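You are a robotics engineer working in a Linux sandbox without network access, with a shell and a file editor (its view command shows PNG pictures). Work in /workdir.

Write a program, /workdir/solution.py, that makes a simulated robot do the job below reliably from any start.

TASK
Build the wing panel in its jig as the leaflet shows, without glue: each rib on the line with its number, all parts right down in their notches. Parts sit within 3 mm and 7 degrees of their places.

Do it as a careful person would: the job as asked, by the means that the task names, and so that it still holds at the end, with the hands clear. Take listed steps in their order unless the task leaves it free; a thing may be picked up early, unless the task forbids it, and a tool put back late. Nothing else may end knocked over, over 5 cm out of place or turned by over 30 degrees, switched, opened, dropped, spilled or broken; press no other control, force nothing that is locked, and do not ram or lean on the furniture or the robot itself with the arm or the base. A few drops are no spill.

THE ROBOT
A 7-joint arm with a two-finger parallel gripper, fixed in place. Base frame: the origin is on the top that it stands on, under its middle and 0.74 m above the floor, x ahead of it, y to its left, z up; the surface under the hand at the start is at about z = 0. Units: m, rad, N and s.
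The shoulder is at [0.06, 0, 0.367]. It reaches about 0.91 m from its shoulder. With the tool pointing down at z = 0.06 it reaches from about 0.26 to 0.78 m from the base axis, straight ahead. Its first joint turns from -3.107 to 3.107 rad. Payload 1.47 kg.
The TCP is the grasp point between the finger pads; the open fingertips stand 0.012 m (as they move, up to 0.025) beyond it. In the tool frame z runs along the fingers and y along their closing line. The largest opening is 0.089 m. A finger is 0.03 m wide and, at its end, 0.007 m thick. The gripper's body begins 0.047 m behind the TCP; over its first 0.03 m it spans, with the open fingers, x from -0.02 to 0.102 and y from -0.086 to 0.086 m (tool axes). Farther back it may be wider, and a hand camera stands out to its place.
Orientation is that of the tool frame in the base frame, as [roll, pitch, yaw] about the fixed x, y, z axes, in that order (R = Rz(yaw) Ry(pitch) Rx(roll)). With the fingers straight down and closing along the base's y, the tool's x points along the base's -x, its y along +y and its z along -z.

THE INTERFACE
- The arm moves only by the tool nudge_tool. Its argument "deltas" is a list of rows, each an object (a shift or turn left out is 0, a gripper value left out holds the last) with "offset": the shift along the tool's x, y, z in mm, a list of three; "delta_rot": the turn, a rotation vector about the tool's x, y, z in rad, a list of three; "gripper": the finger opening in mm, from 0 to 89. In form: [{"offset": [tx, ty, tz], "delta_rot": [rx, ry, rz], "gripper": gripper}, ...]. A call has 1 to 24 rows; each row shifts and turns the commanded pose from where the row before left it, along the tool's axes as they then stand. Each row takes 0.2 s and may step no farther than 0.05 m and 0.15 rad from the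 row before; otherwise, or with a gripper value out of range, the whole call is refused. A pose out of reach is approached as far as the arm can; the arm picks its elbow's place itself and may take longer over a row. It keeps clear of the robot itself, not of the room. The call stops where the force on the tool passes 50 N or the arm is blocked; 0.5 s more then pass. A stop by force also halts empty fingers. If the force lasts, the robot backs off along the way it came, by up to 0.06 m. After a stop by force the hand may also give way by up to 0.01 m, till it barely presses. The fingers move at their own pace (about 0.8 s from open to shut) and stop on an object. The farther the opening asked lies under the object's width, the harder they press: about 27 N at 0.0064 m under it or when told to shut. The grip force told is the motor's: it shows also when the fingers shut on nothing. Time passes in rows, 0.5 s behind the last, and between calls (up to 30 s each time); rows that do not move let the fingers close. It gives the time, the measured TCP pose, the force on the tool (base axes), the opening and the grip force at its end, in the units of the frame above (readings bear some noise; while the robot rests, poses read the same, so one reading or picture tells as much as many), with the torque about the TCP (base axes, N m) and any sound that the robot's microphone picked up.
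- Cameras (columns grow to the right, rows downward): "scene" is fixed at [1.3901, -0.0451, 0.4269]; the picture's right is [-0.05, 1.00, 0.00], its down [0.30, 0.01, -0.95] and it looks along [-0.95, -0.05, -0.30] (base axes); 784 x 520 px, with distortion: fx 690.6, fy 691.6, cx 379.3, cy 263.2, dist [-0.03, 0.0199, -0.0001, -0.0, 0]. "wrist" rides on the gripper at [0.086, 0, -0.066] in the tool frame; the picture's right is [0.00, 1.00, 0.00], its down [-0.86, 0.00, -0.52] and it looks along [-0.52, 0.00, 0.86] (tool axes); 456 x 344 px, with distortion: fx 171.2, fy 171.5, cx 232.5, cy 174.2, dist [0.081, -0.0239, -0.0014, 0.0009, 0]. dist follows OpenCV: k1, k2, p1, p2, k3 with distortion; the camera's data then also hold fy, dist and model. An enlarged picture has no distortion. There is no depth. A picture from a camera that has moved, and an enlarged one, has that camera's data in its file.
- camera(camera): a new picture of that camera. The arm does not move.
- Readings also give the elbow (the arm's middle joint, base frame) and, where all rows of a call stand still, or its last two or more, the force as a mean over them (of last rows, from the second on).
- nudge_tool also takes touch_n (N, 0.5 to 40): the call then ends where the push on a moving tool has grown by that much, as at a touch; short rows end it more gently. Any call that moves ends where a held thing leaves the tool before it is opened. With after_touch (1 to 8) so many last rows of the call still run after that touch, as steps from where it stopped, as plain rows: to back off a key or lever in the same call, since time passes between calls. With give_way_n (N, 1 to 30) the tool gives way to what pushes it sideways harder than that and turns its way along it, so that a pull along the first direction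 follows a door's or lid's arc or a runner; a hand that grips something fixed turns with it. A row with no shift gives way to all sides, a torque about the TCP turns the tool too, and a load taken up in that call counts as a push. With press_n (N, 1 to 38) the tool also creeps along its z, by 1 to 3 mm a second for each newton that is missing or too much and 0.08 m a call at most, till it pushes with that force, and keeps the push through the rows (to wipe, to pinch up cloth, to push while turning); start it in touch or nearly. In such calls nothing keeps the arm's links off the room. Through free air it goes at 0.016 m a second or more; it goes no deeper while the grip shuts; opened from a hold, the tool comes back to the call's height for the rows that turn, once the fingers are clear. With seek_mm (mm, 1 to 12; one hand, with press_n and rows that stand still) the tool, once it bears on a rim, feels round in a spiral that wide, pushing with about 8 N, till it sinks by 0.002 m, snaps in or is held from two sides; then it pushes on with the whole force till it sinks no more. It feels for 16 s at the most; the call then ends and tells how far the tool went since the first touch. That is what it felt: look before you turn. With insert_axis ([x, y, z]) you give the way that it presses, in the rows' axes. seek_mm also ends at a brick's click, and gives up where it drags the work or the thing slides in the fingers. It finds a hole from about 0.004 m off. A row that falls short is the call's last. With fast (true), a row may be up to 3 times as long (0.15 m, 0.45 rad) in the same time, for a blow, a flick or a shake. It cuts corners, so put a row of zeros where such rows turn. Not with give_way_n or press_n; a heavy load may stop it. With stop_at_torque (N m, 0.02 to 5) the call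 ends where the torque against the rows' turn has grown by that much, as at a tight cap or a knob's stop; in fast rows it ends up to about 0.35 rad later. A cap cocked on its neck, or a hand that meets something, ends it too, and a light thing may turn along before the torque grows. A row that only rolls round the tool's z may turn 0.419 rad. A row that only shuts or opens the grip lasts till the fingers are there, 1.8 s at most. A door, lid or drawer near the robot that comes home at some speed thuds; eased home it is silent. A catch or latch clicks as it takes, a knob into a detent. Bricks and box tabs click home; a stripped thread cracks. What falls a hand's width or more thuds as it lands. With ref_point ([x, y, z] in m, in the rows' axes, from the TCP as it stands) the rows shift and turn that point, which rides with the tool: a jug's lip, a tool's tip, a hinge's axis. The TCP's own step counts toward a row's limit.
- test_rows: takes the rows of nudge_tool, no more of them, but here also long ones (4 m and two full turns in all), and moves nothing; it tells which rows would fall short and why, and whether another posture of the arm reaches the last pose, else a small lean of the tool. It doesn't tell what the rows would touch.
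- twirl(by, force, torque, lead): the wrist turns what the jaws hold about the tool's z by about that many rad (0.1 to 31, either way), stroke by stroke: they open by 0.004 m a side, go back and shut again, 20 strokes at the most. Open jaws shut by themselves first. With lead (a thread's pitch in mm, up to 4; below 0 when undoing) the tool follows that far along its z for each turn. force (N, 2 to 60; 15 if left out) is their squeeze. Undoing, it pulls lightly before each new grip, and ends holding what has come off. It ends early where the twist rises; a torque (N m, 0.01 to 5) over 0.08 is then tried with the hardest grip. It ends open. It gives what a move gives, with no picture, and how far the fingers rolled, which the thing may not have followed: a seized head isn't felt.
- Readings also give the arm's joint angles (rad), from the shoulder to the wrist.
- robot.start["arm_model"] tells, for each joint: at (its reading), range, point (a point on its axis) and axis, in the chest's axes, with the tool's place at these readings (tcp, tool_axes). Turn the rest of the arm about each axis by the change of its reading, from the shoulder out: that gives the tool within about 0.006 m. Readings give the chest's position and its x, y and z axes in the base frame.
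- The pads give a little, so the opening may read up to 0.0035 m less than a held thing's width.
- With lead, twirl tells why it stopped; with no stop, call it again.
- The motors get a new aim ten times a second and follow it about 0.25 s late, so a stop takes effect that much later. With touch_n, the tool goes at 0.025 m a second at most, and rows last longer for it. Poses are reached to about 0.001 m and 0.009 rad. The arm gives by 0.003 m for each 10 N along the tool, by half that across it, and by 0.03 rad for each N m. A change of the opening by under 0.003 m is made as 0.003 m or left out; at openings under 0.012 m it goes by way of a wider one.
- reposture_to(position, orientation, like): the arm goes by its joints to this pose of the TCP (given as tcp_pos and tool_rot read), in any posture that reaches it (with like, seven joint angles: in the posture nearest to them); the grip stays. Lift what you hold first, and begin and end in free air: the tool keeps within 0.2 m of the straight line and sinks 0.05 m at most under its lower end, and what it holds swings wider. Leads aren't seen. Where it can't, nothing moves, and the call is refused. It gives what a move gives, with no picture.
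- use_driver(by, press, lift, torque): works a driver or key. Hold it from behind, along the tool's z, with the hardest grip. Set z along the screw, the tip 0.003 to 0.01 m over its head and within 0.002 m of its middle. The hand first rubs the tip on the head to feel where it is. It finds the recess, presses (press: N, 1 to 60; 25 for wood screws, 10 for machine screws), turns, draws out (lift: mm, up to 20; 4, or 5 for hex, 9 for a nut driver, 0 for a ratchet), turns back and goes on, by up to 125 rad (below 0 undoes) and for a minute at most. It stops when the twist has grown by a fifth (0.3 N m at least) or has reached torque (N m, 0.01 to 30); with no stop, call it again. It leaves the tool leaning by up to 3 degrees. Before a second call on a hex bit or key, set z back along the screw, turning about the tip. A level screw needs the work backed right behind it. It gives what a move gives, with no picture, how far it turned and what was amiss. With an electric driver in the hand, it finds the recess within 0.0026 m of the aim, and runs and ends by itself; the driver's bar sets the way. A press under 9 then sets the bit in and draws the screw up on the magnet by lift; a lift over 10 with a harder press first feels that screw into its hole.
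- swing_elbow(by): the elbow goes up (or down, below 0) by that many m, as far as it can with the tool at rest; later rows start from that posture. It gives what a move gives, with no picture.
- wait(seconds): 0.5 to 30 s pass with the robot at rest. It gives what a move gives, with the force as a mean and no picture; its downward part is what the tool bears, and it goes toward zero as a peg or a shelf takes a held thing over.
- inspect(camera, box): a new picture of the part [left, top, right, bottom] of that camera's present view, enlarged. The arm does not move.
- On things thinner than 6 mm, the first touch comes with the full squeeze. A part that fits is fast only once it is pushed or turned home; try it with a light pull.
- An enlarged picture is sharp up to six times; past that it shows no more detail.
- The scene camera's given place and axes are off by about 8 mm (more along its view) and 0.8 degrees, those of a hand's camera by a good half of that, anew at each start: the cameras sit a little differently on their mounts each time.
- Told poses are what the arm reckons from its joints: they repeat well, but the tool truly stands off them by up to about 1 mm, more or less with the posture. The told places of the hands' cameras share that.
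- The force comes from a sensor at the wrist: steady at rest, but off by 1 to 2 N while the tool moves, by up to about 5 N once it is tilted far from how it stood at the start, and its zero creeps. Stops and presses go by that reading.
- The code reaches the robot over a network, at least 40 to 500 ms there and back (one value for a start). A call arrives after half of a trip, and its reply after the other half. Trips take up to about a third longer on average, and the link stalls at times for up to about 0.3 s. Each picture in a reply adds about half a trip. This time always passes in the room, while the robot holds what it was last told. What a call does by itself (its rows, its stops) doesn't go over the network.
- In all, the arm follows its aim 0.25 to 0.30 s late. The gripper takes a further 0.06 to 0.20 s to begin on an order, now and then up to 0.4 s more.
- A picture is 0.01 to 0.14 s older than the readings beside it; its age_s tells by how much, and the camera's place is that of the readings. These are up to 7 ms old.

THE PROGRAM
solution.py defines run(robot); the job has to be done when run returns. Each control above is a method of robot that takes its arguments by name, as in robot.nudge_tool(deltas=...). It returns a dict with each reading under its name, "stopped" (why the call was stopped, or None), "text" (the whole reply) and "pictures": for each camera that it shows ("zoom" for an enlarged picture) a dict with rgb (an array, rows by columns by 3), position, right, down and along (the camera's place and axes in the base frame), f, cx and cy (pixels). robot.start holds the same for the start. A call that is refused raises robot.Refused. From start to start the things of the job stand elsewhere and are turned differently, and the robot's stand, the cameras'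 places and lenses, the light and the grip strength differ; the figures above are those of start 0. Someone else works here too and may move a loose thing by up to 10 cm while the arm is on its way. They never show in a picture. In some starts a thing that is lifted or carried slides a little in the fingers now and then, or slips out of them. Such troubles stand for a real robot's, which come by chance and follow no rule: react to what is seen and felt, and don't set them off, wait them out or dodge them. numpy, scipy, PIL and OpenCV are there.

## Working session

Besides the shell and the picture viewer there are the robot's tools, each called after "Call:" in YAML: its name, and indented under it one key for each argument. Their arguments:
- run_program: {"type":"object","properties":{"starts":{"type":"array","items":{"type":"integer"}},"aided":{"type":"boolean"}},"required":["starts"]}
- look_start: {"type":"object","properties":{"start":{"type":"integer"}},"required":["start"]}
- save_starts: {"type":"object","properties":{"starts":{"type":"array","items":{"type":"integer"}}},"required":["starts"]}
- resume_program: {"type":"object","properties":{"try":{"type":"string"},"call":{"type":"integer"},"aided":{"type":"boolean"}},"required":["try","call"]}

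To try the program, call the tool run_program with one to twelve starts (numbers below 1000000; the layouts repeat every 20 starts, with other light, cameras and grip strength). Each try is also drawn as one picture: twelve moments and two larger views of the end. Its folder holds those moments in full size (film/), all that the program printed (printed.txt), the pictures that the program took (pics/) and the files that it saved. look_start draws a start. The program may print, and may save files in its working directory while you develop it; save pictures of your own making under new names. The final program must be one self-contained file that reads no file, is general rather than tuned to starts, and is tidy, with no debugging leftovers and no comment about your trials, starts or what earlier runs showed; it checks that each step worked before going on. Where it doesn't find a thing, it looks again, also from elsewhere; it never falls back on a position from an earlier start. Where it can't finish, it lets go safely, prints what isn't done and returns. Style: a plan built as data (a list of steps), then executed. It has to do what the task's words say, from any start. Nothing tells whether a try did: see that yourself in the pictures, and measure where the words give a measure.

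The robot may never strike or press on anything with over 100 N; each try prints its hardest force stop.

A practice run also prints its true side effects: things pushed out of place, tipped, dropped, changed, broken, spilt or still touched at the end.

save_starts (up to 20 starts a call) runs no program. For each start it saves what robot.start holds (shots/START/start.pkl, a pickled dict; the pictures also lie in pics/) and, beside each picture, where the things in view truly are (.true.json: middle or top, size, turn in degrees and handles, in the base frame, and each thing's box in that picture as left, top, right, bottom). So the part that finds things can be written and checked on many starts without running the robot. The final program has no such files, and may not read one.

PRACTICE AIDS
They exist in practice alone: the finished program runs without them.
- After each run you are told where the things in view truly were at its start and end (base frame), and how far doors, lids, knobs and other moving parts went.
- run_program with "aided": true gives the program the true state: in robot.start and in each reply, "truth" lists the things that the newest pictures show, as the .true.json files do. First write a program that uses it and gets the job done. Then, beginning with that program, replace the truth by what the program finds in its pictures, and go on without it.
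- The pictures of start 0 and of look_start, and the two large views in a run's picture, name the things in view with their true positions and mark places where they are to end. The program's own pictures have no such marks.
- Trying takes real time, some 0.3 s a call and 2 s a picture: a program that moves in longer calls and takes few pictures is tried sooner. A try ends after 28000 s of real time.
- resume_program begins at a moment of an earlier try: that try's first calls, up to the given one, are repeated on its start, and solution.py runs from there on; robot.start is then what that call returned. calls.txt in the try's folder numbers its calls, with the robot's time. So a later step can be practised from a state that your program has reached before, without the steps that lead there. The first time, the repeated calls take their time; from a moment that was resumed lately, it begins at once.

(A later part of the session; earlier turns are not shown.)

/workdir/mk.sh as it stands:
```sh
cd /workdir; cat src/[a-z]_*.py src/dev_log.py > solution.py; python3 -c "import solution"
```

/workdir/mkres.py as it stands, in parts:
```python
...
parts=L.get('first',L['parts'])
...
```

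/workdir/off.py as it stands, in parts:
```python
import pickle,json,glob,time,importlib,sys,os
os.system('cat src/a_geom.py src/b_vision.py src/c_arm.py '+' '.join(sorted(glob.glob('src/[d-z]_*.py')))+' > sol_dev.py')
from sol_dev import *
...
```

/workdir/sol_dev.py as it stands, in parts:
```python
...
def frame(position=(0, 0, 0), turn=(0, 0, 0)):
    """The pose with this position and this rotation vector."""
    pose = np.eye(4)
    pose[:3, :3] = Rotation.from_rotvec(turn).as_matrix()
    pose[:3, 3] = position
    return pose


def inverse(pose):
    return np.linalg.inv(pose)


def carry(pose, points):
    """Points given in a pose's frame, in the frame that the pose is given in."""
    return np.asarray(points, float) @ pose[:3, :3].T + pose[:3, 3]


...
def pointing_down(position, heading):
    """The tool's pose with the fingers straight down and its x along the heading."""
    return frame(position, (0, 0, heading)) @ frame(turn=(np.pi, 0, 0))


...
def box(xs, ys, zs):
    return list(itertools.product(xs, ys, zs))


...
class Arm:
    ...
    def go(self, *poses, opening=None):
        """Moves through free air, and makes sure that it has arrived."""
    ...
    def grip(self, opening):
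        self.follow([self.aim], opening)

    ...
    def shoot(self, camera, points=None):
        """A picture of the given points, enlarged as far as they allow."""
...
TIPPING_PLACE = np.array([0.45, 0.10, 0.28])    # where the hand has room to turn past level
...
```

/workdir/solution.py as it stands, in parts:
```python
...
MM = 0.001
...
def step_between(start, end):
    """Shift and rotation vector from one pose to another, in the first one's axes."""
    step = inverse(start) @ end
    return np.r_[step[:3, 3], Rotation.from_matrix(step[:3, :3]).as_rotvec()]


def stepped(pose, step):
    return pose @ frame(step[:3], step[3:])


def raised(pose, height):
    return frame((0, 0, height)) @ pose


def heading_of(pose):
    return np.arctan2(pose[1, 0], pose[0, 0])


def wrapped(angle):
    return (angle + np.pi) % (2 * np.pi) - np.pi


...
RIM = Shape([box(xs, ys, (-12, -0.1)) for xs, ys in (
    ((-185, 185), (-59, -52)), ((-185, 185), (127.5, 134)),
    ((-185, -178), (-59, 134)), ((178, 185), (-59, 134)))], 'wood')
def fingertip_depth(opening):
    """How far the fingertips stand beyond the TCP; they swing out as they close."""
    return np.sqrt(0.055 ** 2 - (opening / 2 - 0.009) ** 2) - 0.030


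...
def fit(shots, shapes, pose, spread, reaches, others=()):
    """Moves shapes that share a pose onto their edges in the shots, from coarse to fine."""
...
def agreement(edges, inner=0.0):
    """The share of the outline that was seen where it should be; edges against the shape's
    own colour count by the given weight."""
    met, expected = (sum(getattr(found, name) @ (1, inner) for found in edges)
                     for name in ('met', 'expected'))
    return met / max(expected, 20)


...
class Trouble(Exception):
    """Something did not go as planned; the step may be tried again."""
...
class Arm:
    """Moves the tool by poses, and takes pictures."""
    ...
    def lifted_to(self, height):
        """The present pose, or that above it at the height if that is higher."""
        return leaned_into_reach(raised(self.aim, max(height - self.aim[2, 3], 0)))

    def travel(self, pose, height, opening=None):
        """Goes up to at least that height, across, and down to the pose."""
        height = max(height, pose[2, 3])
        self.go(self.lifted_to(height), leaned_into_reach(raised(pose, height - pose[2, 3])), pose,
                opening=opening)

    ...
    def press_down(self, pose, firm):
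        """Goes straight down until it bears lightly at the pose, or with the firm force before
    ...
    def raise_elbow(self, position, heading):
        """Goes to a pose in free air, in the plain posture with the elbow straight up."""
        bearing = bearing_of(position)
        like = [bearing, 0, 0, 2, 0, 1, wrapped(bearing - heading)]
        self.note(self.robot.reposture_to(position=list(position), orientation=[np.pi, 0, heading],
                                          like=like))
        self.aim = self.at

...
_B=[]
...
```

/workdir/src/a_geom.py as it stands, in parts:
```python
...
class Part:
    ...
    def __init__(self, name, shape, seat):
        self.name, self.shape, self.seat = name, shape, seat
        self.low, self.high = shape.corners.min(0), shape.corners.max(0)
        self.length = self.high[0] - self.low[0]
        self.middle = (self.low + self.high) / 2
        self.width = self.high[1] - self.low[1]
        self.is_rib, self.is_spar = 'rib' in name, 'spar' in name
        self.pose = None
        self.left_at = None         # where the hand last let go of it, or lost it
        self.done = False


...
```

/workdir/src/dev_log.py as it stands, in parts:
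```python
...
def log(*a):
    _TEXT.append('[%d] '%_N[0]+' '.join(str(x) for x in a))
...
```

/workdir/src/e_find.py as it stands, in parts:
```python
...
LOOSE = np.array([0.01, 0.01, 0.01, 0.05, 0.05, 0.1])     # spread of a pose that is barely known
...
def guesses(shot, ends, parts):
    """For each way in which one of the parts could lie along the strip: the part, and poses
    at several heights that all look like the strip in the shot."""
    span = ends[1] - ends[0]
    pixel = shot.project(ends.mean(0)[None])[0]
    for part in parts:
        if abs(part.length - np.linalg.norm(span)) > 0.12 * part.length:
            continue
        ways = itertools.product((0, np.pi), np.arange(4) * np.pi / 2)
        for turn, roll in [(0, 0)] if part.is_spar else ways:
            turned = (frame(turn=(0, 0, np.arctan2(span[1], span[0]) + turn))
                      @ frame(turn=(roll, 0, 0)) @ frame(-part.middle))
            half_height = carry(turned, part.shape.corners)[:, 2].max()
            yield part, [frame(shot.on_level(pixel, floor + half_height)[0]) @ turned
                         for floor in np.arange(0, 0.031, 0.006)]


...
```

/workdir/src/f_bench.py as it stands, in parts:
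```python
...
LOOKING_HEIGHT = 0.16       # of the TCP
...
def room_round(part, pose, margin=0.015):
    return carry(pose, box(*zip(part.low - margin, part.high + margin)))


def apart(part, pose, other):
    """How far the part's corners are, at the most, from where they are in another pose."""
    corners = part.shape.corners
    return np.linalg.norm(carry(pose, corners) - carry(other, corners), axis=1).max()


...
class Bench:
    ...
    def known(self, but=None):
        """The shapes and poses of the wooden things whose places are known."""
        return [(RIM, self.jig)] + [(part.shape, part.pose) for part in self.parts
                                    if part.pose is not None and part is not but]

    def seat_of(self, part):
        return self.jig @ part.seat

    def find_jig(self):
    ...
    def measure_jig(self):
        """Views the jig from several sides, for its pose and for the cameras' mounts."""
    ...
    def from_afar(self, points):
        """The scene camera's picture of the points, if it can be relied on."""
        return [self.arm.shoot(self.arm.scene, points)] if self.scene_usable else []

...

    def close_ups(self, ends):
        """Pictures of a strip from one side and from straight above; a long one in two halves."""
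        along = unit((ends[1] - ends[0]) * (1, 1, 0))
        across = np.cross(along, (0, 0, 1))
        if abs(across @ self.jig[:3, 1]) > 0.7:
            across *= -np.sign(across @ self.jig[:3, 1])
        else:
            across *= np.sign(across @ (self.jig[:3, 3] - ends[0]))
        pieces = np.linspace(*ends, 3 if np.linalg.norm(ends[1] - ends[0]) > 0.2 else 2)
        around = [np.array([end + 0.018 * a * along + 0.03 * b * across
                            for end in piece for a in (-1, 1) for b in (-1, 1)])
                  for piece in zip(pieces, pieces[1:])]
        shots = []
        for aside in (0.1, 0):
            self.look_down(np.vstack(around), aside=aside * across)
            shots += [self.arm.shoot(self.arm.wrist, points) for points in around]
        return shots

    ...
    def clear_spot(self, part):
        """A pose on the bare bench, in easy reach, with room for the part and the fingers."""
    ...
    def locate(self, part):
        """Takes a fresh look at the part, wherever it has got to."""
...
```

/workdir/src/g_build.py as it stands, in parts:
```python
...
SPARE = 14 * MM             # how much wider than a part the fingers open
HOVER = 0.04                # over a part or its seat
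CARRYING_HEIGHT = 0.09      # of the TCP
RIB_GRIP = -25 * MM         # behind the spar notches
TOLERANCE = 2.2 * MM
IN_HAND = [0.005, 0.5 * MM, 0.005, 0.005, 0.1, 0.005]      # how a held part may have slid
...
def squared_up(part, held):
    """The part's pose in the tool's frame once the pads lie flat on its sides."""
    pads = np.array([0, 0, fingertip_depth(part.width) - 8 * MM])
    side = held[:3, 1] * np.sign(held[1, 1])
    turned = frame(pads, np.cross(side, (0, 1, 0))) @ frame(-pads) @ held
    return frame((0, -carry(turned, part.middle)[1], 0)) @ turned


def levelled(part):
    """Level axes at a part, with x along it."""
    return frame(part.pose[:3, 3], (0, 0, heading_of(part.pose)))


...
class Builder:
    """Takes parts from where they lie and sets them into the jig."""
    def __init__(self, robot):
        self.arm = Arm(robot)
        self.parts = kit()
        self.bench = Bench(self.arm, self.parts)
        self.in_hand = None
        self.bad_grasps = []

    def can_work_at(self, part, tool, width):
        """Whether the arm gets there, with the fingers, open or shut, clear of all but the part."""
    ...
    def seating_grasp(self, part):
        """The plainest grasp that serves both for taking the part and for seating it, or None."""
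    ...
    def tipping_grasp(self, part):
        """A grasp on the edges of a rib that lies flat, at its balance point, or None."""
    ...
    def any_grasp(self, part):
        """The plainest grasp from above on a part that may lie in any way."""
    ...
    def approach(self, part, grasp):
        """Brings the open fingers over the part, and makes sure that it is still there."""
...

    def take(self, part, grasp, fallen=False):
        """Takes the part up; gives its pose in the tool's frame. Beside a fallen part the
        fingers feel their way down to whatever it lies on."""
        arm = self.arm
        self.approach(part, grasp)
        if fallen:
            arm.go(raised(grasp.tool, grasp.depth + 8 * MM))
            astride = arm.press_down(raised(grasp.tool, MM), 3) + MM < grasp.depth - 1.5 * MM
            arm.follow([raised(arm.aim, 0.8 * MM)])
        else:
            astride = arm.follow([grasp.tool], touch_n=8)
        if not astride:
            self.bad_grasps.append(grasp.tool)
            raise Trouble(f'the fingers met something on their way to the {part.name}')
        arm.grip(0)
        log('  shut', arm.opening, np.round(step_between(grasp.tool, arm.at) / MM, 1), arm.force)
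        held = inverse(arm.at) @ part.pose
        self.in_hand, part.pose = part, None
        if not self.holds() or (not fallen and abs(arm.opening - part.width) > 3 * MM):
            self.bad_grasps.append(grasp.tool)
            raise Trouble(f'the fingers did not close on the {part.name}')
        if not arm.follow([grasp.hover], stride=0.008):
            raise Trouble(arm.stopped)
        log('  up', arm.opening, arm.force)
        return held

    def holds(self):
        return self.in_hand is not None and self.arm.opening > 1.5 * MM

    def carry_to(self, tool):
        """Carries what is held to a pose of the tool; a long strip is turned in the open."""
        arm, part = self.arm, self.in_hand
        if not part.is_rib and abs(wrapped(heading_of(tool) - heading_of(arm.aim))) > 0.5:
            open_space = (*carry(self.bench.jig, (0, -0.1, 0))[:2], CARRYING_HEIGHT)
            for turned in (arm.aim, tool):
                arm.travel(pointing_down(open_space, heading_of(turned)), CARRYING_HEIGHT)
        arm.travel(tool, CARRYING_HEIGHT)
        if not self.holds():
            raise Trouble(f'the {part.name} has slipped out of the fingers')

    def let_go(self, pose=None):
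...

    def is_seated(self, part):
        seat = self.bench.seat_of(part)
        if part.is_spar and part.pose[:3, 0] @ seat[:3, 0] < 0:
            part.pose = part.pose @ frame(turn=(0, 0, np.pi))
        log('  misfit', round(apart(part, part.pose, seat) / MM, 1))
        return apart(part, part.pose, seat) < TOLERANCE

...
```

View /workdir/tmp/a.png

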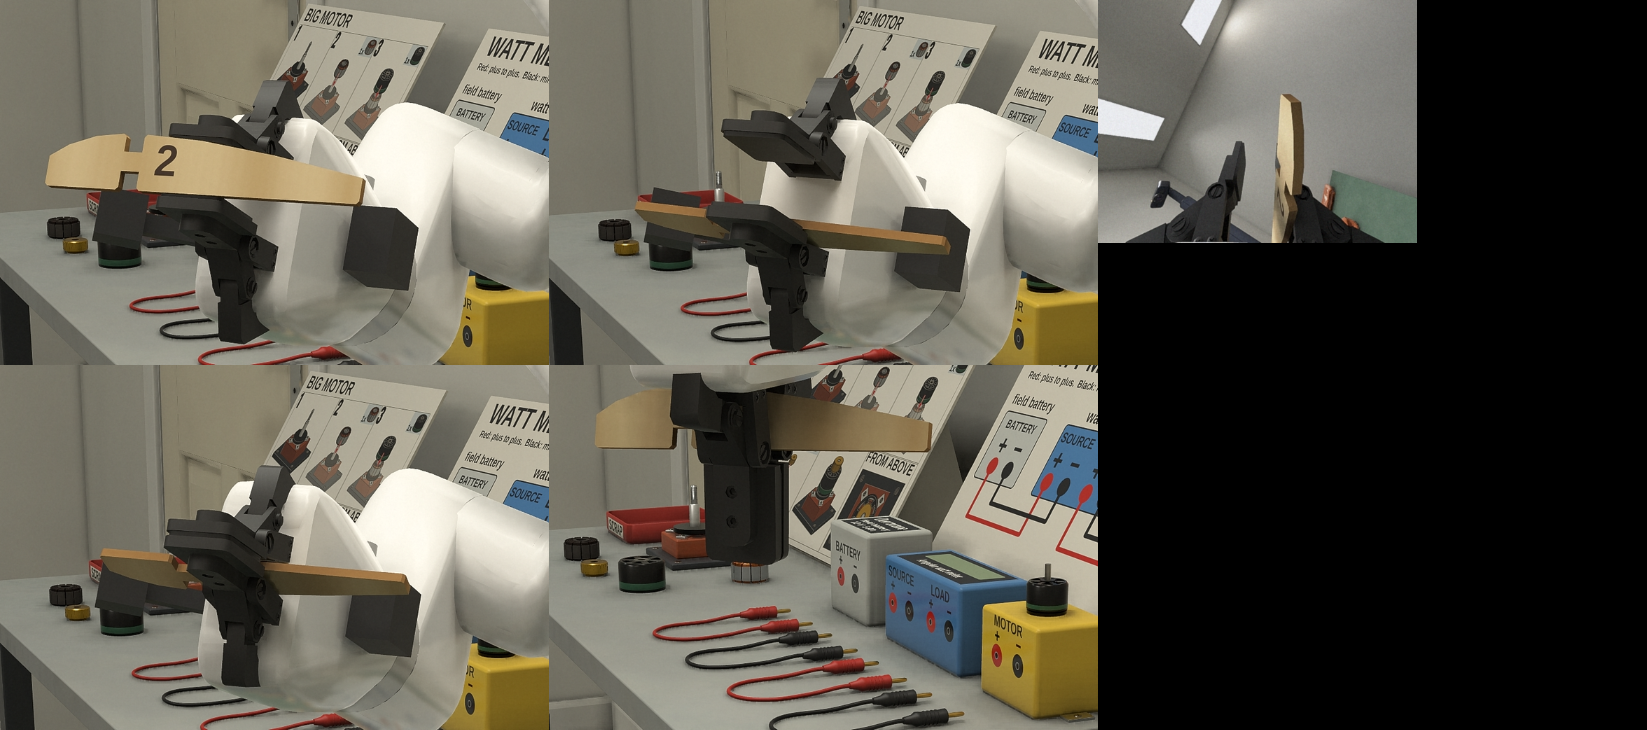

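```bash
cd /workdir && sed -n '245,252p' runs/014_start9/calls.txt; cat > tmp/x1.py <<'E'
def _rib(b,tag):
    a=b.arm;a.shoot(a.scene,carry(a.at,box((-.09,.09),(-.04,.04),(-.04,.04))))
    for t in _TRUTH[_N[0]]:
        if t['name']=='wing rib' and abs(t['size'][1]-.149)<.002: log(tag,a.opening,np.round(carry(inverse(a.at),t['centre'])*1e3,1),t['yaw'],t['tilt'])
def prelude(b):
    a=b.arm;up=pointing_down(TIPPING_PLACE,0)
    for ang in (96,99,102,105,108):
        a.go(up@frame(turn=(np.radians(ang),0,0)));_rib(b,f'at {ang}')
        a.grip(0.028);_rib(b,'open')
        a.grip(0);_rib(b,'shut')
        if a.opening<.01: break
    a.go(up);_rib(b,'down')
E
python3 mkres.py runs/014_start9 4 0 tmp/x1.py
```

```text
245 307.4 s nudge_tool
246 309.0 s nudge_tool
247 314.5 s nudge_tool
248 315.9 s nudge_tool
249 319.8 s nudge_tool
250 319.9 s inspect
251 321.6 s nudge_tool
252 321.7 s inspect
```

Call:
resume_program:
  try: "014_start9"
  call: 248
  aided: true

```text
start 9: the program ran to its end; ended at 336 s after 22 calls; force stops 0; side effects: wing rib is still touched; picture: runs/015_start9/film.png
truly, at the start (base frame, m): leading edge middle [0.587, -0.045, 0.007], turned 133.0 degrees; trailing edge middle [0.454, -0.091, 0.018], turned 132.0 degrees; spruce spar middle [0.508, -0.043, 0.016], turned 132.0 degrees; spruce spar middle [0.481, -0.067, 0.016], turned 132.0 degrees; wing rib middle [0.541, -0.379, 0.019], turned 134.0 degrees; wing rib middle [0.27, 0.099, 0.019], turned 113.0 degrees; wing rib middle [0.569, -0.399, 0.019], turned 134.0 degrees; wing rib middle [0.5, -0.324, 0.019], turned 134.0 degrees; wing rib middle [0.251, 0.165, 0.019], turned 113.0 degrees; wing rib middle [0.528, -0.344, 0.019], turned 134.0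 degrees; wing rib middle [0.296, 0.073, 0.019], turned 113.0 degrees; wing rib middle [0.273, 0.137, 0.019], turned 113.0 degrees; stick rest middle [0.494, -0.055, 0.006], turned 132.0 degrees; rib holder middle [0.542, -0.354, 0.007], turned 134.0 degrees; leaflet middle [0.202, -0.353, 0.133], turned 136.0 degrees; rib holder middle [0.277, 0.12, 0.007], turned 113.0 degrees
truly, at the end (base frame, m): leading edge middle [0.405, -0.111, 0.019], turned 135.0 degrees; trailing edge middle [0.308, -0.209, 0.018], turned 127.0 degrees; spruce spar middle [0.512, -0.04, 0.016], turned 133.0 degrees; spruce spar middle [0.375, -0.141, 0.016], turned 135.0 degrees; wing rib middle [0.454, -0.271, 0.025], turned 135.0 degrees; wing rib middle [0.45, 0.1, 0.324], turned 90.0 degrees; wing rib middle [0.57, -0.4, 0.019], turned 134.0 degrees; wing rib middle [0.501, -0.325, 0.019], turned 134.0 degrees; wing rib middle [0.252, 0.164, 0.019], turned 113.0 degrees; wing rib middle [0.529, -0.345, 0.019], turned 134.0 degrees; wing rib middle [0.297, 0.073, 0.019], turned 113.0 degrees; wing rib middle [0.273, 0.137, 0.019], turned 113.0 degrees; stick rest middle [0.496, -0.054, 0.006], turned 132.0 degrees; rib holder middle [0.277, 0.12, 0.007], turned 113.0 degrees
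```

```bash
cd /workdir && cat runs/015_start9/log.txt
```

```text
[3] at 96 0.0239 [ 1.1 -0.7 22.4] 89.0 5
[5] open 0.0281 [ 0.1  1.1 22. ] 89.0 7
[7] shut 0.0239 [ 0.1 -1.  22.2] 89.0 7
[9] at 99 0.0239 [-0.1 -0.3 22.3] 89.0 10
[11] open 0.0281 [ 0.1  1.4 22. ] 89.0 10
[13] shut 0.0239 [ 0.1 -0.6 22.3] 89.0 10
[15] at 102 0.0239 [ 0.1 -1.1 22.4] 89.0 13
[17] open 0.0281 [ 0.2 11.8  6.5] -90.0 103
[19] shut 0.0042 [0.2 0.3 5.9] -90.0 102
[21] down 0.0042 [0.5 0.1 6.2] 90.0 1
```

```bash
cd /workdir && python3 - <<'E'
s=open('src/g_build.py').read()
i=s.index("    def take(self, part")
s=s[:i]+'''    def take(self, part, grasp, fallen=False):
        """Takes the part up. Beside a fallen part the fingers feel their way down to whatever
        it lies on."""
        arm = self.arm
        self.approach(part, grasp)
        if fallen:
            arm.go(raised(grasp.tool, grasp.depth + 8 * MM))
            astride = arm.press_down(raised(grasp.tool, MM), 3) < grasp.depth - 2.5 * MM
            arm.follow([raised(arm.aim, MM)])
        else:
            astride = arm.follow([grasp.tool], touch_n=8)
        if not astride:
            self.bad_grasps.append(grasp.tool)
            raise Trouble(f'the fingers met something on their way to the {part.name}')
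        arm.grip(0)
        log('  shut', arm.opening, np.round(step_between(grasp.tool, arm.at) / MM, 1), arm.force)
        self.in_hand, self.held, self.taken_from = part, inverse(arm.at) @ part.pose, part.pose
        part.pose, part.done = None, False
        if not self.holds() or (not fallen and abs(arm.opening - part.width) > 3 * MM):
            self.bad_grasps.append(grasp.tool)
            self.let_go(self.taken_from)
            raise Trouble(f'the fingers did not close on the {part.name}')
        if not fallen:
            self.held = squared_up(part, self.held)
        if not arm.follow([grasp.hover], stride=0.008):
            raise Trouble(arm.stopped)

    def holds(self):
        return self.in_hand is not None and self.arm.opening > 1.5 * MM

    def carry_to(self, tool):
        """Carries what is held to a pose of the tool; a long strip is turned in the open."""
        arm, part = self.arm, self.in_hand
        if not part.is_rib and abs(wrapped(heading_of(tool) - heading_of(arm.aim))) > 0.5:
            open_space = (*carry(self.bench.jig, (0, -0.1, 0))[:2], CARRYING_HEIGHT)
            for turned in (arm.aim, tool):
                arm.travel(pointing_down(open_space, heading_of(turned)), CARRYING_HEIGHT)
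        arm.travel(tool, CARRYING_HEIGHT)
        if not self.holds():
            raise Trouble(f'the {part.name} has slipped out of the fingers')

    def lower(self, pose, firm):
        """Lowers the held part to the pose, pressing no harder than firm; tells if it got there."""
        put = pose @ inverse(self.held)
        self.arm.go(raised(put, HOVER), raised(put, 0.02))
        return self.arm.press_down(put, firm) < 3 * MM

    def let_go(self, pose=None):
        """Opens the fingers and draws them up from the part, which should be at the pose."""
        arm, part = self.arm, self.in_hand
        arm.grip(arm.opening + SPARE)
        part.pose, part.left_at, self.in_hand = pose, arm.at[:3, 3], None
        arm.go(arm.lifted_to(arm.aim[2, 3] + HOVER))

    def lay_down(self, pose):
        self.carry_to(raised(pose @ inverse(self.held), HOVER))
        self.lower(pose, 4)
        self.let_go(pose)

    def look_in_hand(self, doubt):
        """Takes the cameras' word for how the part is held, if it has slid by more than the doubt."""
        arm, bench, part = self.arm, self.bench, self.in_hand
        expected = arm.at @ self.held
        shots = [arm.shoot(arm.wrist, carry(arm.at, box((0, 0.11), (-0.02, 0.02), (0.005,)))),
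                 *bench.from_afar(room_round(part, expected))]
        fits = [fit(shots, [part.shape], expected, IN_HAND, reaches, bench.known())
                for reaches in ((1.5, 1, 1), (3, 1.5, 1, 1), (8, 6, 4, 2.5, 1.5, 1, 1))]
        pose, edges = max(fits, key=lambda fitted: agreement(fitted[1], inner=1))
        log('  in hand', np.round([agreement(f[1], inner=1) for f in fits], 2), np.round([agreement([e]) for e in edges], 2), np.round(step_between(expected, pose) / MM, 1))
        seen = squared_up(part, inverse(arm.at) @ pose)
        if apart(part, seen, self.held) > doubt:
            self.held = seen

    def seat(self, part, grasp):
        """Takes the part to its seat, presses it lightly home and lets go."""
        seat = self.bench.seat_of(part)
        self.take(part, grasp)
        for doubt in (2 * MM, 0, 0):
            self.carry_to(raised(seat @ inverse(self.held), HOVER))
            self.look_in_hand(doubt)
            if self.lower(seat, 13):
                self.let_go(seat)
                return
            log('  JAM')
        self.lay_down(self.taken_from)
        self.look_over()
        raise Trouble(f'the {part.name} met something on its way down')

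    def fetch(self, part):
        """Lays a part that lies awkwardly on the bare bench."""
        grasp, spot = self.any_grasp(part), self.bench.clear_spot(part)
        pose = spot @ frame((-part.middle[0], 0, 0)) @ inverse(levelled(part)) @ part.pose
        self.take(part, grasp, fallen=True)
        self.lay_down(raised(pose, -carry(pose, part.shape.corners)[:, 2].min()))

    def stand_up(self, part, grasp):
        """Stands a flat rib up. Held by its edges with the hand turned just past level, it tips
        onto the lower pad as the fingers open, and they then close on its faces."""
        arm, spot = self.arm, self.bench.clear_spot(part)
        self.take(part, grasp, fallen=True)
        self.carry_to(pointing_down(TIPPING_PLACE, 0))
        for angle in np.radians(np.arange(101, 110, 2)):
            arm.go(pointing_down(TIPPING_PLACE, 0) @ frame(turn=(angle, 0, 0)))
            arm.grip(arm.opening + 4 * MM)
            arm.grip(0)
            log('  tipped', np.degrees(angle), arm.opening)
            if arm.opening < 8 * MM:
                break
        put = pointing_down(spot[:3, 3] + (0, 0, fingertip_depth(part.width)), heading_of(spot))
        arm.go(pointing_down(TIPPING_PLACE, 0), raised(put, HOVER), raised(put, 0.015))
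        arm.press_down(put, 3)
        arm.follow([raised(arm.aim, MM)])
        arm.grip(arm.opening + 8 * MM)      # it drops the last bit, and is set straight again
        arm.grip(0)
        self.let_go()

    def is_seated(self, part, tolerance=TOLERANCE):
        seat = self.bench.seat_of(part)
        if part.is_spar and part.pose[:3, 0] @ seat[:3, 0] < 0:
            part.pose = part.pose @ frame(turn=(0, 0, np.pi))
        log('  misfit', round(apart(part, part.pose, seat) / MM, 1))
        return apart(part, part.pose, seat) < tolerance

    def straighten_arm(self):
        """Brings the elbow back up if it has wandered to one side."""
        arm, jig = self.arm, self.bench.jig
        if abs(arm.joints[2]) > 0.3:
            place, heading = (*carry(jig, (0, -0.06, 0))[:2], 0.22), heading_of(jig) - np.pi / 2
            arm.travel(pointing_down(place, heading), 0.22)
            arm.raise_elbow(place, heading)

    def install(self, part):
        """Looks at the part and brings it a step nearer to its seat, until it sits there."""
        log(part.name)
        for _ in range(6):
            self.straighten_arm()
            self.bench.locate(part)
            part.done = self.is_seated(part)
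            if part.done:
                self.bad_grasps.clear()
                return
            if part.pose[2, 2] > 0.94 and (grasp := self.seating_grasp(part)):
                self.seat(part, grasp)
            elif grasp := self.tipping_grasp(part):
                self.stand_up(part, grasp)
            else:
                self.fetch(part)
        raise Trouble(f'the {part.name} does not come to sit right')

    def look_over(self):
        """Checks that all the parts that have been seated still sit right."""
        bench = self.bench
        shots = []
        for line in (-0.02, 0.07):
            shots += bench.close_ups(carry(bench.jig, [(-0.165, line, 0.01), (0.165, line, 0.01)]), 0.055)
        shots += bench.from_afar(carry(bench.jig, RIM.corners))
        for part in self.parts:
            if part.done:
                pose, edges = fit(shots, [part.shape], part.pose, LOOSE, (3, 1.5, 1, 1), bench.known(but=part))
                log('  over', part.name, round(agreement(edges), 2), round(agreement(edges, 1), 2), round(apart(part, pose, bench.seat_of(part)) / MM, 1))

    def clear_hand(self):
        """Puts back what is still held, and lifts the hand clear."""
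        arm = self.arm
        if self.holds():
            self.lay_down(self.taken_from)
        if self.in_hand:
            self.in_hand.left_at, self.in_hand = arm.at[:3, 3], None
        arm.go(arm.lifted_to(LOOKING_HEIGHT))


def carry_out(builder, name, action):
    """Tries a step a few times, and tells whether it is done."""
    for _ in range(5):
        try:
            action()
            return True
        except Trouble as trouble:
            log('TROUBLE', trouble)
            print(f'Trouble as I {name}: {trouble}.')
            builder.clear_hand()
    return False


def build(builder, parts):
    plan = [*((f'seat the {part.name}', functools.partial(builder.install, part)) for part in parts),
            ('look the panel over', builder.look_over)]
    while plan and carry_out(builder, *plan[0]):
        plan.pop(0)
    builder.clear_hand()
    if plan:
        print('Not done:', '; '.join(name for name, _ in plan))


def run(robot):
    b = Builder(robot)
    b.bench.find_jig()
    b.bench.measure_jig()
    build(b, b.parts)
'''
s=s.replace("        self.in_hand = None\n        self.bad","        self.in_hand = None         # the part in the fingers,\n        self.held = None            # its pose in the tool's frame,\n        self.taken_from = None      # and its pose before it was taken\n        self.bad")
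open('src/g_build.py','w').write(s)
s=open('src/f_bench.py').read()
s=s.replace("def close_ups(self, ends):","def close_ups(self, ends, half_width=0.03):").replace("0.03 * b * across","half_width * b * across")
open('src/f_bench.py','w').write(s)
s=open('src/e_find.py').read()
s=s.replace("np.arange(0, 0.031, 0.006)","np.arange(0, 0.043, 0.006)")
open('src/e_find.py','w').write(s)
E
cat > src/dev_drop.py <<'E'


# ---- development only: drops parts on purpose
_DROP=dict(left=None,done=set(),rng=None)
_follow=Arm.follow
def follow(self,poses,opening=None,stride=0.045,**o):
    if _DROP['left'] is None or not _B[0].holds(): return _follow(self,poses,opening,stride,**o)
    at=self.aim
    for i,p in enumerate(poses):
        d=np.linalg.norm((p-at)[:3,3])
        if d>_DROP['left']:
            mid=stepped(at,step_between(at,p)*_DROP['left']/d);_DROP['left']=None
            _follow(self,list(poses[:i])+[mid],opening,stride,**o)
            _follow(self,[p],self.opening+.009,stride);self.grip(0)
            log('DROPPED at',np.round(mid[:3,3],3));self.stopped='dropped on purpose';return False
        _DROP['left']-=d;at=p
    return _follow(self,poses,opening,stride,**o)
Arm.follow=follow
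_seat=Builder.seat
def seat(self,part,grasp):
    if _DROP['rng'] is None: _DROP['rng']=np.random.default_rng(int(abs(self.bench.jig[0,3])*1e7))
    if part.name not in _DROP['done'] and WHICH(part) and _DROP['rng'].random()<SHARE:
        far=np.linalg.norm((self.bench.seat_of(part)-part.pose)[:3,3])
        _DROP['left']=_DROP['rng'].uniform(0.015,far+0.05) if _DROP['rng'].random()<.6 else _DROP['rng'].uniform(.015,.12)
    _DROP['done'].add(part.name)
    try: _seat(self,part,grasp)
    finally: _DROP['left']=None
Builder.seat=seat
E
cat > mkdrop.sh <<'E'
cd /workdir; sh mk.sh; echo "WHICH=lambda p: $1; SHARE=$2" >> solution.py; cat src/dev_drop.py >> solution.py; python3 -c "import solution"
E
python3 mkres.py runs/013_start1 10 2 && tail -2 runs/013_start1/calls.txt
```

```text
339 550.3 s inspect
340 551.7 s nudge_tool
```

Call:
resume_program:
  try: "013_start1"
  call: 340
  aided: true

```text
start 1: the program ran to its end; ended at 792 s after 138 calls; force stops 0; side effects: none; picture: runs/016_start1/film.png
truly, at the start (base frame, m): leading edge middle [0.586, 0.026, 0.019], turned 135.0 degrees; trailing edge middle [0.51, -0.051, 0.018], turned 135.0 degrees; spruce spar middle [0.56, 0.001, 0.016], turned 135.0 degrees; spruce spar middle [0.535, -0.025, 0.016], turned 135.0 degrees; wing rib middle [0.659, -0.343, 0.019], turned 134.0 degrees; wing rib middle [0.212, 0.026, 0.019], turned 105.0 degrees; wing rib middle [0.686, -0.363, 0.019], turned 134.0 degrees; wing rib middle [0.618, -0.288, 0.019], turned 134.0 degrees; wing rib middle [0.202, 0.094, 0.019], turned 105.0 degrees; wing rib middle [0.646, -0.308, 0.019], turned 134.0 degrees; wing rib middle [0.235, -0.003, 0.019], turned 105.0 degrees; wing rib middle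 [0.22, 0.063, 0.019], turned 105.0 degrees; stick rest middle [0.548, -0.012, 0.006], turned 135.0 degrees; rib holder middle [0.222, 0.046, 0.007], turned 105.0 degrees
truly, at the end (base frame, m): leading edge middle [0.475, -0.111, 0.019], turned 135.0 degrees; trailing edge middle [0.378, -0.208, 0.018], turned 127.0 degrees; spruce spar middle [0.445, -0.141, 0.033], turned 135.0 degrees; spruce spar middle [0.445, -0.141, 0.016], turned 135.0 degrees; wing rib middle [0.523, -0.271, 0.025], turned 135.0 degrees; wing rib middle [0.495, -0.239, 0.025], turned 135.0 degrees; wing rib middle [0.468, -0.207, 0.025], turned 135.0 degrees; wing rib middle [0.441, -0.175, 0.025], turned 135.0 degrees; wing rib middle [0.413, -0.144, 0.025], turned 135.0 degrees; wing rib middle [0.386, -0.112, 0.025], turned 135.0 degrees; wing rib middle [0.358, -0.08, 0.025], turned 135.0 degrees; wing rib middle [0.331, -0.047, 0.025], turned 135.0 degrees; leaflet middle [0.225, -0.338, 0.133], turned 133.0 degrees; stick rest middle [0.548, -0.012, 0.006], turned 135.0 degrees; rib holder middle [0.222, 0.048, 0.007], turned 105.0 degrees; rib holder middle [0.659, -0.316, 0.007], turned 134.0 degrees
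```

```bash
cd /workdir && cut -c1-150 runs/016_start1/log.txt
```

```text
[1] rib 8
[5]   refit rib 8 [0.4  0.78] [-0.3 -0.5 -0.   7.3  0.7 -4.6]
[15]        rib 8 9353 [0.822 0.869] [ 0.1  1.  -0. ] 34
[15]        rib 8 6636 [0.276 0.313] [-0.04 -1.   -0.  ] 31
[15]        rib 8 6907 [0.185 0.184] [ 0.02 -1.   -0.01] -148
[15]   identify [0.269 0.017 0.018] rib 8 0.82
[15]   misfit 113.4
[15]   any grasp 0.0 [-0.014  0.    -0.3    0.   ]
[19]   hover 0.88 [-0.3  0.9  0.5 -0.1 -0.   5.8]
[21]   ease [-0.4 -0.9  1.6] [-0.2 -0.2 -0.1]
[22]   ease [-0.5 -1.   0.7] [-1.  -0.7  5.4]
[25]   shut 0.0248 [-1.7  0.4 -2.2  4.   2.  -5.2] [0.  0.4 0.6]
[29]   ease [-0.5 -0.4  0.8] [-0.5  0.2 -0.2]
[30]   ease [-0.3 -0.4 -0.7] [-0.4  0.4 -0.1]
[31]   ease [-0.5 -0.3 -2.6] [-0.6  0.5  0.5]
[40]   refit rib 8 [0.89 0.85] [ -1.5  -6.   -0.2  12.3  15.7 -98.2]
[40]   misfit 216.7
[44]   hover 0.96 [ 0.3 -0.6  0.2  0.  -0.2 -0.4]
[46]   ease [0.2 0.2 1. ] [ 0.5  0.1 -0.3]
[47]   ease [-0.1 -0.  -1.4] [ 0.1 -0.1 -0.2]
[48]   ease [ 0.2  0.1 -1.8] [-0.8 -0.4  4.5]
[51]   shut 0.0248 [-0.3 -1.3 -0.4  1.6  0.   4.9] [0.6 1.  2.5]
[56]   tipped 101.0 0.004
[58]   ease [-0.8 -0.9  0.7] [0.  0.  0.2]
[59]   ease [-0.6 -0.6 -0.1] [-0.8 -0.1  3.7]
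[71]        rib 8 4349 [0.966 0.971] [ 0.01 -0.    1.  ] -115
[71]        rib 8 3902 [0.641 0.531] [-0.03  0.    1.  ] 65
[71]        rib 8 3583 [0.639 0.64 ] [ 0.02  0.01 -1.  ] -115
[71]   identify [0.404 0.129 0.018] rib 8 0.97
[71]   misfit 301.0
[71]   grasp [-0.025  3.142  0.15   0.   ]
[73]   hover 1.0 [ 0.3  0.1  0.3 -0.3  0.1 -1.9]
[75]   shut 0.004 [-1.  -0.3  0.9 -1.2 -0.8 -1.5] [-0.1  0.2  0.4]
[80]   in hand [0.43 0.74 0.74] [0.86 0.86] [ 1.6  0.2 -0.3 -0.5  6.4 -0.3]
[82]     ~ nudge_tool stopped in row 8: the force on the tool changed by as much as was asked; the commanded pose now lies on the row's line, as far a
[82]   ease [ 0.2 -0.4  7.4] [-0.4  0.4  0.6]
[83]   ease [-0.2 -0.8  6.7] [-1.4 -0.8  5.7]
[84]   ease [-0.3 -0.7  3.2] [-1.2 -1.8  1.4]
[85]   ease [-0.2 -0.5  1.3] [-0.8 -0.4  0.8]
[86]   ease [-0.2 -1.  -0.1] [-1.5 -1.   6.1]
[97]   refit rib 8 [0.92 0.93 0.88] [ 0.5  0.5  0.  26.5 -4.5 -6.7]
[97]   misfit 1.2
[97] top spar
[103]   refit top spar [0.98 0.99 1.   1.  ] [-0.2  0.   0.1 -2.9 -0.2  0.1]
[103]   misfit 184.0
[103]   grasp [0.    3.142 0.    0.   ]
[105]   hover 1.0 [-0.2 -0.5  0.6  0.   0.  -1.2]
[107]   shut 0.0079 [-0.6 -0.3  0.7 -0.4 -4.3 -1.6] [0.1 0.  0.7]
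[111]   in hand [0.97 0.97 0.97] [0.91 0.85] [-0.3 -0.  -0.1  0.2  4.9 -2.4]
[113]   ease [-0.7  0.1  0.5] [0.2 0.  0. ]
[114]   ease [-0.3 -0.1  0.2] [0.2 0.2 3.3]
[124]   refit top spar [0.95 0.95 0.84 0.96 0.3 ] [-0.1 -0.1  1.   5.8  0.3 -5.4]
[124]   misfit 1.4
[137]   over leading edge 0.84 0.84 0.9
[137]   over lower spar 0.82 0.71 2.3
[137]   over trailing edge 0.81 0.85 1.2
[137]   over rib 1 0.98 0.96 1.0
[137]   over rib 2 0.97 0.97 1.1
[137]   over rib 3 0.93 0.92 1.1
[137]   over rib 4 0.88 0.8 1.3
[137]   over rib 5 0.83 0.78 2.0
[137]   over rib 6 0.88 0.83 1.7
[137]   over rib 7 0.87 0.85 1.8
[137]   over rib 8 0.83 0.83 2.2
[137]   over top spar 0.89 0.72 2.2
```

```bash
cd /workdir && python3 - <<'E'
s=open('src/g_build.py').read()
old=s[s.index("    def look_over(self"):s.index("    def clear_hand(self")]
new='''    def uncover(self, part):
        """Takes the parts that were built over this one back to where they first lay."""
        for later in self.parts[:self.parts.index(part):-1]:
            if later.done and not (later.is_rib and part.is_rib):
                self.bench.locate(later)
                if grasp := self.seating_grasp(later):
                    self.take(later, grasp)
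                    self.lay_down(later.home)

    def look_over(self):
        """Checks that the parts that have been seated still sit right, and seats them again if not."""
        bench, shots = self.bench, []
        for line in (-0.02, 0.07):
            shots += bench.close_ups(carry(bench.jig, [(-0.165, line, 0.01), (0.165, line, 0.01)]), 0.055)
        shots += bench.from_afar(carry(bench.jig, RIM.corners))
        for part in self.parts:
            if part.done:
                pose, edges = fit(shots, [part.shape], part.pose, LOOSE, (3, 1.5, 1, 1), bench.known(but=part))
                log('  over', part.name, round(agreement(edges), 2), round(agreement(edges, 1), 2), round(apart(part, pose, bench.seat_of(part)) / MM, 1))
                part.done = agreement(edges) > 0.5 and apart(part, pose, bench.seat_of(part)) < TOLERANCE + MM
        for part in self.parts[:self.built]:
            if not part.done:
                self.install(part)

'''
s=s.replace(old,new)
s=s.replace('''                self.bad_grasps.clear()
                return
''','''                self.built = max(self.built, self.parts.index(part) + 1)
                self.bad_grasps.clear()
                return
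            self.uncover(part)
''')
s=s.replace("        self.bad_grasps = []\n","        self.bad_grasps = []\n        self.built = 0              # how many of the parts have been seated so far\n")
s=s.replace("        part.pose, part.done = None, False\n","        part.home = part.pose if part.home is None else part.home\n        part.pose, part.done = None, False\n")
s=s.replace("TOLERANCE = 2.2 * MM","TOLERANCE = 3 * MM").replace("def is_seated(self, part, tolerance=TOLERANCE)","def is_seated(self, part)").replace("seat) < tolerance","seat) < TOLERANCE")
open('src/g_build.py','w').write(s)
s=open('src/a_geom.py').read()
s=s.replace("        self.left_at = None ","        self.home = None            # its pose before it was first taken\n        self.left_at = None ")
open('src/a_geom.py','w').write(s)
s=open('mkres.py').read()
s=s.replace("    prelude(b)\n","    b.built={first}\n    prelude(b)\n")
open('mkres.py','w').write(s)
E
sh mkdrop.sh "p.is_rib" 0.6
```

```text
(no output)
```

Call:
run_program:
  starts: [11,12,13,15]
  aided: true

```text
start 11: the program ran to its end; ended at 410 s after 314 calls; force stops 0; side effects: none; picture: runs/017_start11/film.png
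truly, at the start (base frame, m): leading edge middle [0.636, -0.032, 0.019], turned 132.0 degrees; trailing edge middle [0.556, -0.104, 0.018], turned 132.0 degrees; spruce spar middle [0.609, -0.056, 0.016], turned 132.0 degrees; spruce spar middle [0.583, -0.08, 0.016], turned 132.0 degrees; wing rib middle [0.682, -0.389, 0.019], turned 135.0 degrees; wing rib middle [0.28, 0.004, 0.019], turned 127.0 degrees; wing rib middle [0.71, -0.409, 0.019], turned 135.0 degrees; wing rib middle [0.64, -0.334, 0.019], turned 135.0 degrees; wing rib middle [0.246, 0.064, 0.019], turned 127.0 degrees; wing rib middle [0.668, -0.354, 0.019], turned 135.0 degrees; wing rib middle [0.312, -0.014, 0.019], turned 127.0 degrees; wing rib middle [0.273, 0.042, 0.019], turned 127.0 degrees; stick rest middle [0.596, -0.068, 0.006], turned 132.0 degrees; rib holder middle [0.282, 0.027, 0.007], turned 127.0 degrees
truly, at the end (base frame, m): leading edge middle [0.51, -0.146, 0.019], turned 135.0 degrees; trailing edge middle [0.414, -0.243, 0.018], turned 127.0 degrees; spruce spar middle [0.609, -0.056, 0.016], turned 132.0 degrees; spruce spar middle [0.481, -0.176, 0.016], turned 135.0 degrees; wing rib middle [0.559, -0.306, 0.025], turned 135.0 degrees; wing rib middle [0.532, -0.275, 0.025], turned 135.0 degrees; wing rib middle [0.504, -0.243, 0.025], turned 135.0 degrees; wing rib middle [0.476, -0.211, 0.025], turned 135.0 degrees; wing rib middle [0.448, -0.179, 0.025], turned 136.0 degrees; wing rib middle [0.463, -0.187, 0.021], turned -134.0 degrees; wing rib middle [0.311, -0.014, 0.019], turned 128.0 degrees; wing rib middle [0.272, 0.043, 0.019], turned 128.0 degrees; leaflet middle [0.249, -0.394, 0.133], turned 131.0 degrees; stick rest middle [0.596, -0.068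, 0.006], turned 132.0 degrees; rib holder middle [0.281, 0.028, 0.007], turned 127.0 degrees; rib holder middle [0.683, -0.364, 0.007], turned 135.0 degrees
Trouble as I seat the rib 6: dropped on purpose.
Trouble as I seat the rib 6: the fingers did not close on the rib 6.
Trouble as I seat the rib 6: the fingers cannot get at the rib 6.
Trouble as I seat the rib 6: the fingers cannot get at the rib 6.
Trouble as I seat the rib 6: the fingers cannot get at the rib 6.
Not done: seat the rib 6; seat the rib 7; seat the rib 8; seat the top spar; look the panel over

start 12: the program ran to its end; ended at 522 s after 408 calls; force stops 0; side effects: none; picture: runs/017_start12/film.png
truly, at the start (base frame, m): leading edge middle [0.511, 0.021, 0.019], turned 139.0 degrees; trailing edge middle [0.44, -0.06, 0.018], turned 139.0 degrees; spruce spar middle [0.487, -0.006, 0.016], turned 139.0 degrees; spruce spar middle [0.464, -0.033, 0.016], turned 139.0 degrees; wing rib middle [0.569, -0.359, 0.019], turned 133.0 degrees; wing rib middle [0.227, 0.08, 0.019], turned 110.0 degrees; wing rib middle [0.596, -0.38, 0.019], turned 133.0 degrees; wing rib middle [0.529, -0.304, 0.019], turned 133.0 degrees; wing rib middle [0.212, 0.147, 0.019], turned 110.0 degrees; wing rib middle [0.556, -0.324, 0.019], turned 133.0 degrees; wing rib middle [0.253, 0.054, 0.019], turned 110.0 degrees; wing rib middle [0.232, 0.118, 0.019], turned 110.0 degrees; leaflet middle [0.184, -0.354, 0.133], turned 149.0 degrees; stick rest middle [0.475, -0.019, 0.006], turned 139.0 degrees; rib holder middle [0.236, 0.102, 0.007], turned 110.0 degrees; rib holder middle [0.57, -0.334, 0.007], turned 133.0 degrees
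truly, at the end (base frame, m): leading edge middle [0.405, -0.111, 0.019], turned 135.0 degrees; trailing edge middle [0.308, -0.208, 0.018], turned 127.0 degrees; spruce spar middle [0.376, -0.141, 0.033], turned 135.0 degrees; spruce spar middle [0.375, -0.141, 0.016], turned 135.0 degrees; wing rib middle [0.454, -0.27, 0.025], turned 135.0 degrees; wing rib middle [0.426, -0.239, 0.025], turned 135.0 degrees; wing rib middle [0.398, -0.207, 0.025], turned 135.0 degrees; wing rib middle [0.371, -0.175, 0.025], turned 135.0 degrees; wing rib middle [0.343, -0.143, 0.025], turned 135.0 degrees; wing rib middle [0.316, -0.112, 0.025], turned 135.0 degrees; wing rib middle [0.288, -0.08, 0.025], turned 135.0 degrees; wing rib middle [0.26, -0.048, 0.025], turned 135.0 degrees; leaflet middle [0.184, -0.354, 0.133], turned 149.0 degrees; stick rest middle [0.475, -0.019, 0.006], turned 139.0 degrees; rib holder middle [0.57, -0.334, 0.007], turned 133.0 degrees; rib holder middle [0.235, 0.104, 0.007], turned 111.0 degrees
Trouble as I seat the rib 1: dropped on purpose.
Trouble as I seat the rib 6: dropped on purpose.

start 13: the program ran to its end; ended at 443 s after 290 calls; force stops 0; side effects: wing rib on the floor; picture: runs/017_start13/film.png
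truly, at the start (base frame, m): leading edge middle [0.498, -0.226, 0.019], turned 120.0 degrees; trailing edge middle [0.476, -0.024, 0.018], turned 134.0 degrees; spruce spar middle [0.527, 0.026, 0.016], turned 134.0 degrees; spruce spar middle [0.502, 0.001, 0.016], turned 134.0 degrees; wing rib middle [0.682, -0.389, 0.019], turned 135.0 degrees; wing rib middle [0.264, 0.004, 0.019], turned 109.0 degrees; wing rib middle [0.71, -0.409, 0.019], turned 135.0 degrees; wing rib middle [0.64, -0.334, 0.019], turned 135.0 degrees; wing rib middle [0.25, 0.071, 0.019], turned 109.0 degrees; wing rib middle [0.668, -0.354, 0.019], turned 135.0 degrees; wing rib middle [0.289, -0.023, 0.019], turned 109.0 degrees; wing rib middle [0.269, 0.042, 0.019], turned 109.0 degrees; leaflet middle [0.318, -0.371, 0.133], turned 136.0 degrees; glue bottle middle [0.439, -0.65, 0.088], turned 155.0 degrees; rib holder middle [0.683, -0.364, 0.007], turned 135.0 degrees
truly, at the end (base frame, m): leading edge middle [0.511, -0.147, 0.019], turned 135.0 degrees; trailing edge middle [0.414, -0.243, 0.018], turned 127.0 degrees; spruce spar middle [0.527, 0.026, 0.016], turned 134.0 degrees; spruce spar middle [0.481, -0.176, 0.016], turned 135.0 degrees; wing rib middle [0.264, 0.004, 0.019], turned 109.0 degrees; wing rib middle [0.711, -0.41, 0.019], turned 135.0 degrees; wing rib middle [0.642, -0.336, 0.019], turned 135.0 degrees; wing rib middle [0.25, 0.071, 0.019], turned 109.0 degrees; wing rib middle [0.67, -0.356, 0.019], turned 135.0 degrees; wing rib middle [0.289, -0.023, 0.019], turned 109.0 degrees; wing rib middle [0.269, 0.042, 0.019], turned 109.0 degrees; rib holder middle [0.272, 0.025, 0.007], turned 109.0 degrees; stick rest middle [0.515, 0.013, 0.006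], turned 134.0 degrees; leaflet middle [0.318, -0.371, 0.133], turned 136.0 degrees
Trouble as I seat the rib 1: dropped on purpose.
Trouble as I seat the rib 1: the rib 1 is nowhere to be seen.
Trouble as I seat the rib 1: the rib 1 is nowhere to be seen.
Trouble as I seat the rib 1: the rib 1 is nowhere to be seen.
Trouble as I seat the rib 1: the rib 1 is nowhere to be seen.
Not done: seat the rib 1; seat the rib 2; seat the rib 3; seat the rib 4; seat the rib 5; seat the rib 6; seat the rib 7; seat the rib 8; seat the top spar; look the panel over

start 15: the program ran to its end; ended at 398 s after 249 calls; force stops 0; side effects: none; picture: runs/017_start15/film.png
truly, at the start (base frame, m): leading edge middle [0.667, -0.06, 0.019], turned 136.0 degrees; trailing edge middle [0.592, -0.138, 0.018], turned 136.0 degrees; spruce spar middle [0.642, -0.086, 0.016], turned 136.0 degrees; spruce spar middle [0.617, -0.112, 0.016], turned 136.0 degrees; wing rib middle [0.628, -0.438, 0.019], turned 141.0 degrees; wing rib middle [0.244, -0.005, 0.019], turned 102.0 degrees; wing rib middle [0.658, -0.455, 0.019], turned 141.0 degrees; wing rib middle [0.581, -0.388, 0.019], turned 141.0 degrees; wing rib middle [0.239, 0.064, 0.019], turned 102.0 degrees; wing rib middle [0.611, -0.405, 0.019], turned 141.0 degrees; wing rib middle [0.266, -0.035, 0.019], turned 102.0 degrees; wing rib middle [0.255, 0.032, 0.019], turned 102.0 degrees; stick rest middle [0.63, -0.099, 0.006], turned 136.0 degrees; rib holder middle [0.256, 0.015, 0.007], turned 102.0 degrees; leaflet middle [0.29, -0.376, 0.133], turned 131.0 degrees
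truly, at the end (base frame, m): leading edge middle [0.511, -0.146, 0.019], turned 135.0 degrees; trailing edge middle [0.414, -0.243, 0.018], turned 127.0 degrees; spruce spar middle [0.642, -0.086, 0.016], turned 136.0 degrees; spruce spar middle [0.481, -0.177, 0.016], turned 135.0 degrees; wing rib middle [0.559, -0.305, 0.025], turned 135.0 degrees; wing rib middle [0.531, -0.273, 0.025], turned 135.0 degrees; wing rib middle [0.684, -0.472, 0.002], turned -53.0 degrees; wing rib middle [0.582, -0.388, 0.019], turned 140.0 degrees; wing rib middle [0.239, 0.064, 0.019], turned 102.0 degrees; wing rib middle [0.612, -0.405, 0.019], turned 140.0 degrees; wing rib middle [0.266, -0.034, 0.019], turned 102.0 degrees; wing rib middle [0.255, 0.033, 0.019], turned 102.0 degrees; rib holder middle [0.627, -0.413, 0.007], turned 140.0 degrees; black banana plug middle [0.702, -0.553, 0.006], turned 135.0 degrees; black test lead middle [0.781, -0.518, 0.003]; black banana plug middle [0.746, -0.597, 0.006], turned 135.0 degrees
Trouble as I seat the rib 2: dropped on purpose.
Trouble as I seat the rib 3: dropped on purpose.
Trouble as I seat the rib 3: the fingers cannot get at the rib 3.
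Trouble as I seat the rib 3: the fingers cannot get at the rib 3.
Trouble as I seat the rib 3: the fingers cannot get at the rib 3.
Trouble as I seat the rib 3: the fingers cannot get at the rib 3.
Not done: seat the rib 3; seat the rib 4; seat the rib 5; seat the rib 6; seat the rib 7; seat the rib 8; seat the top spar; look the panel over
```

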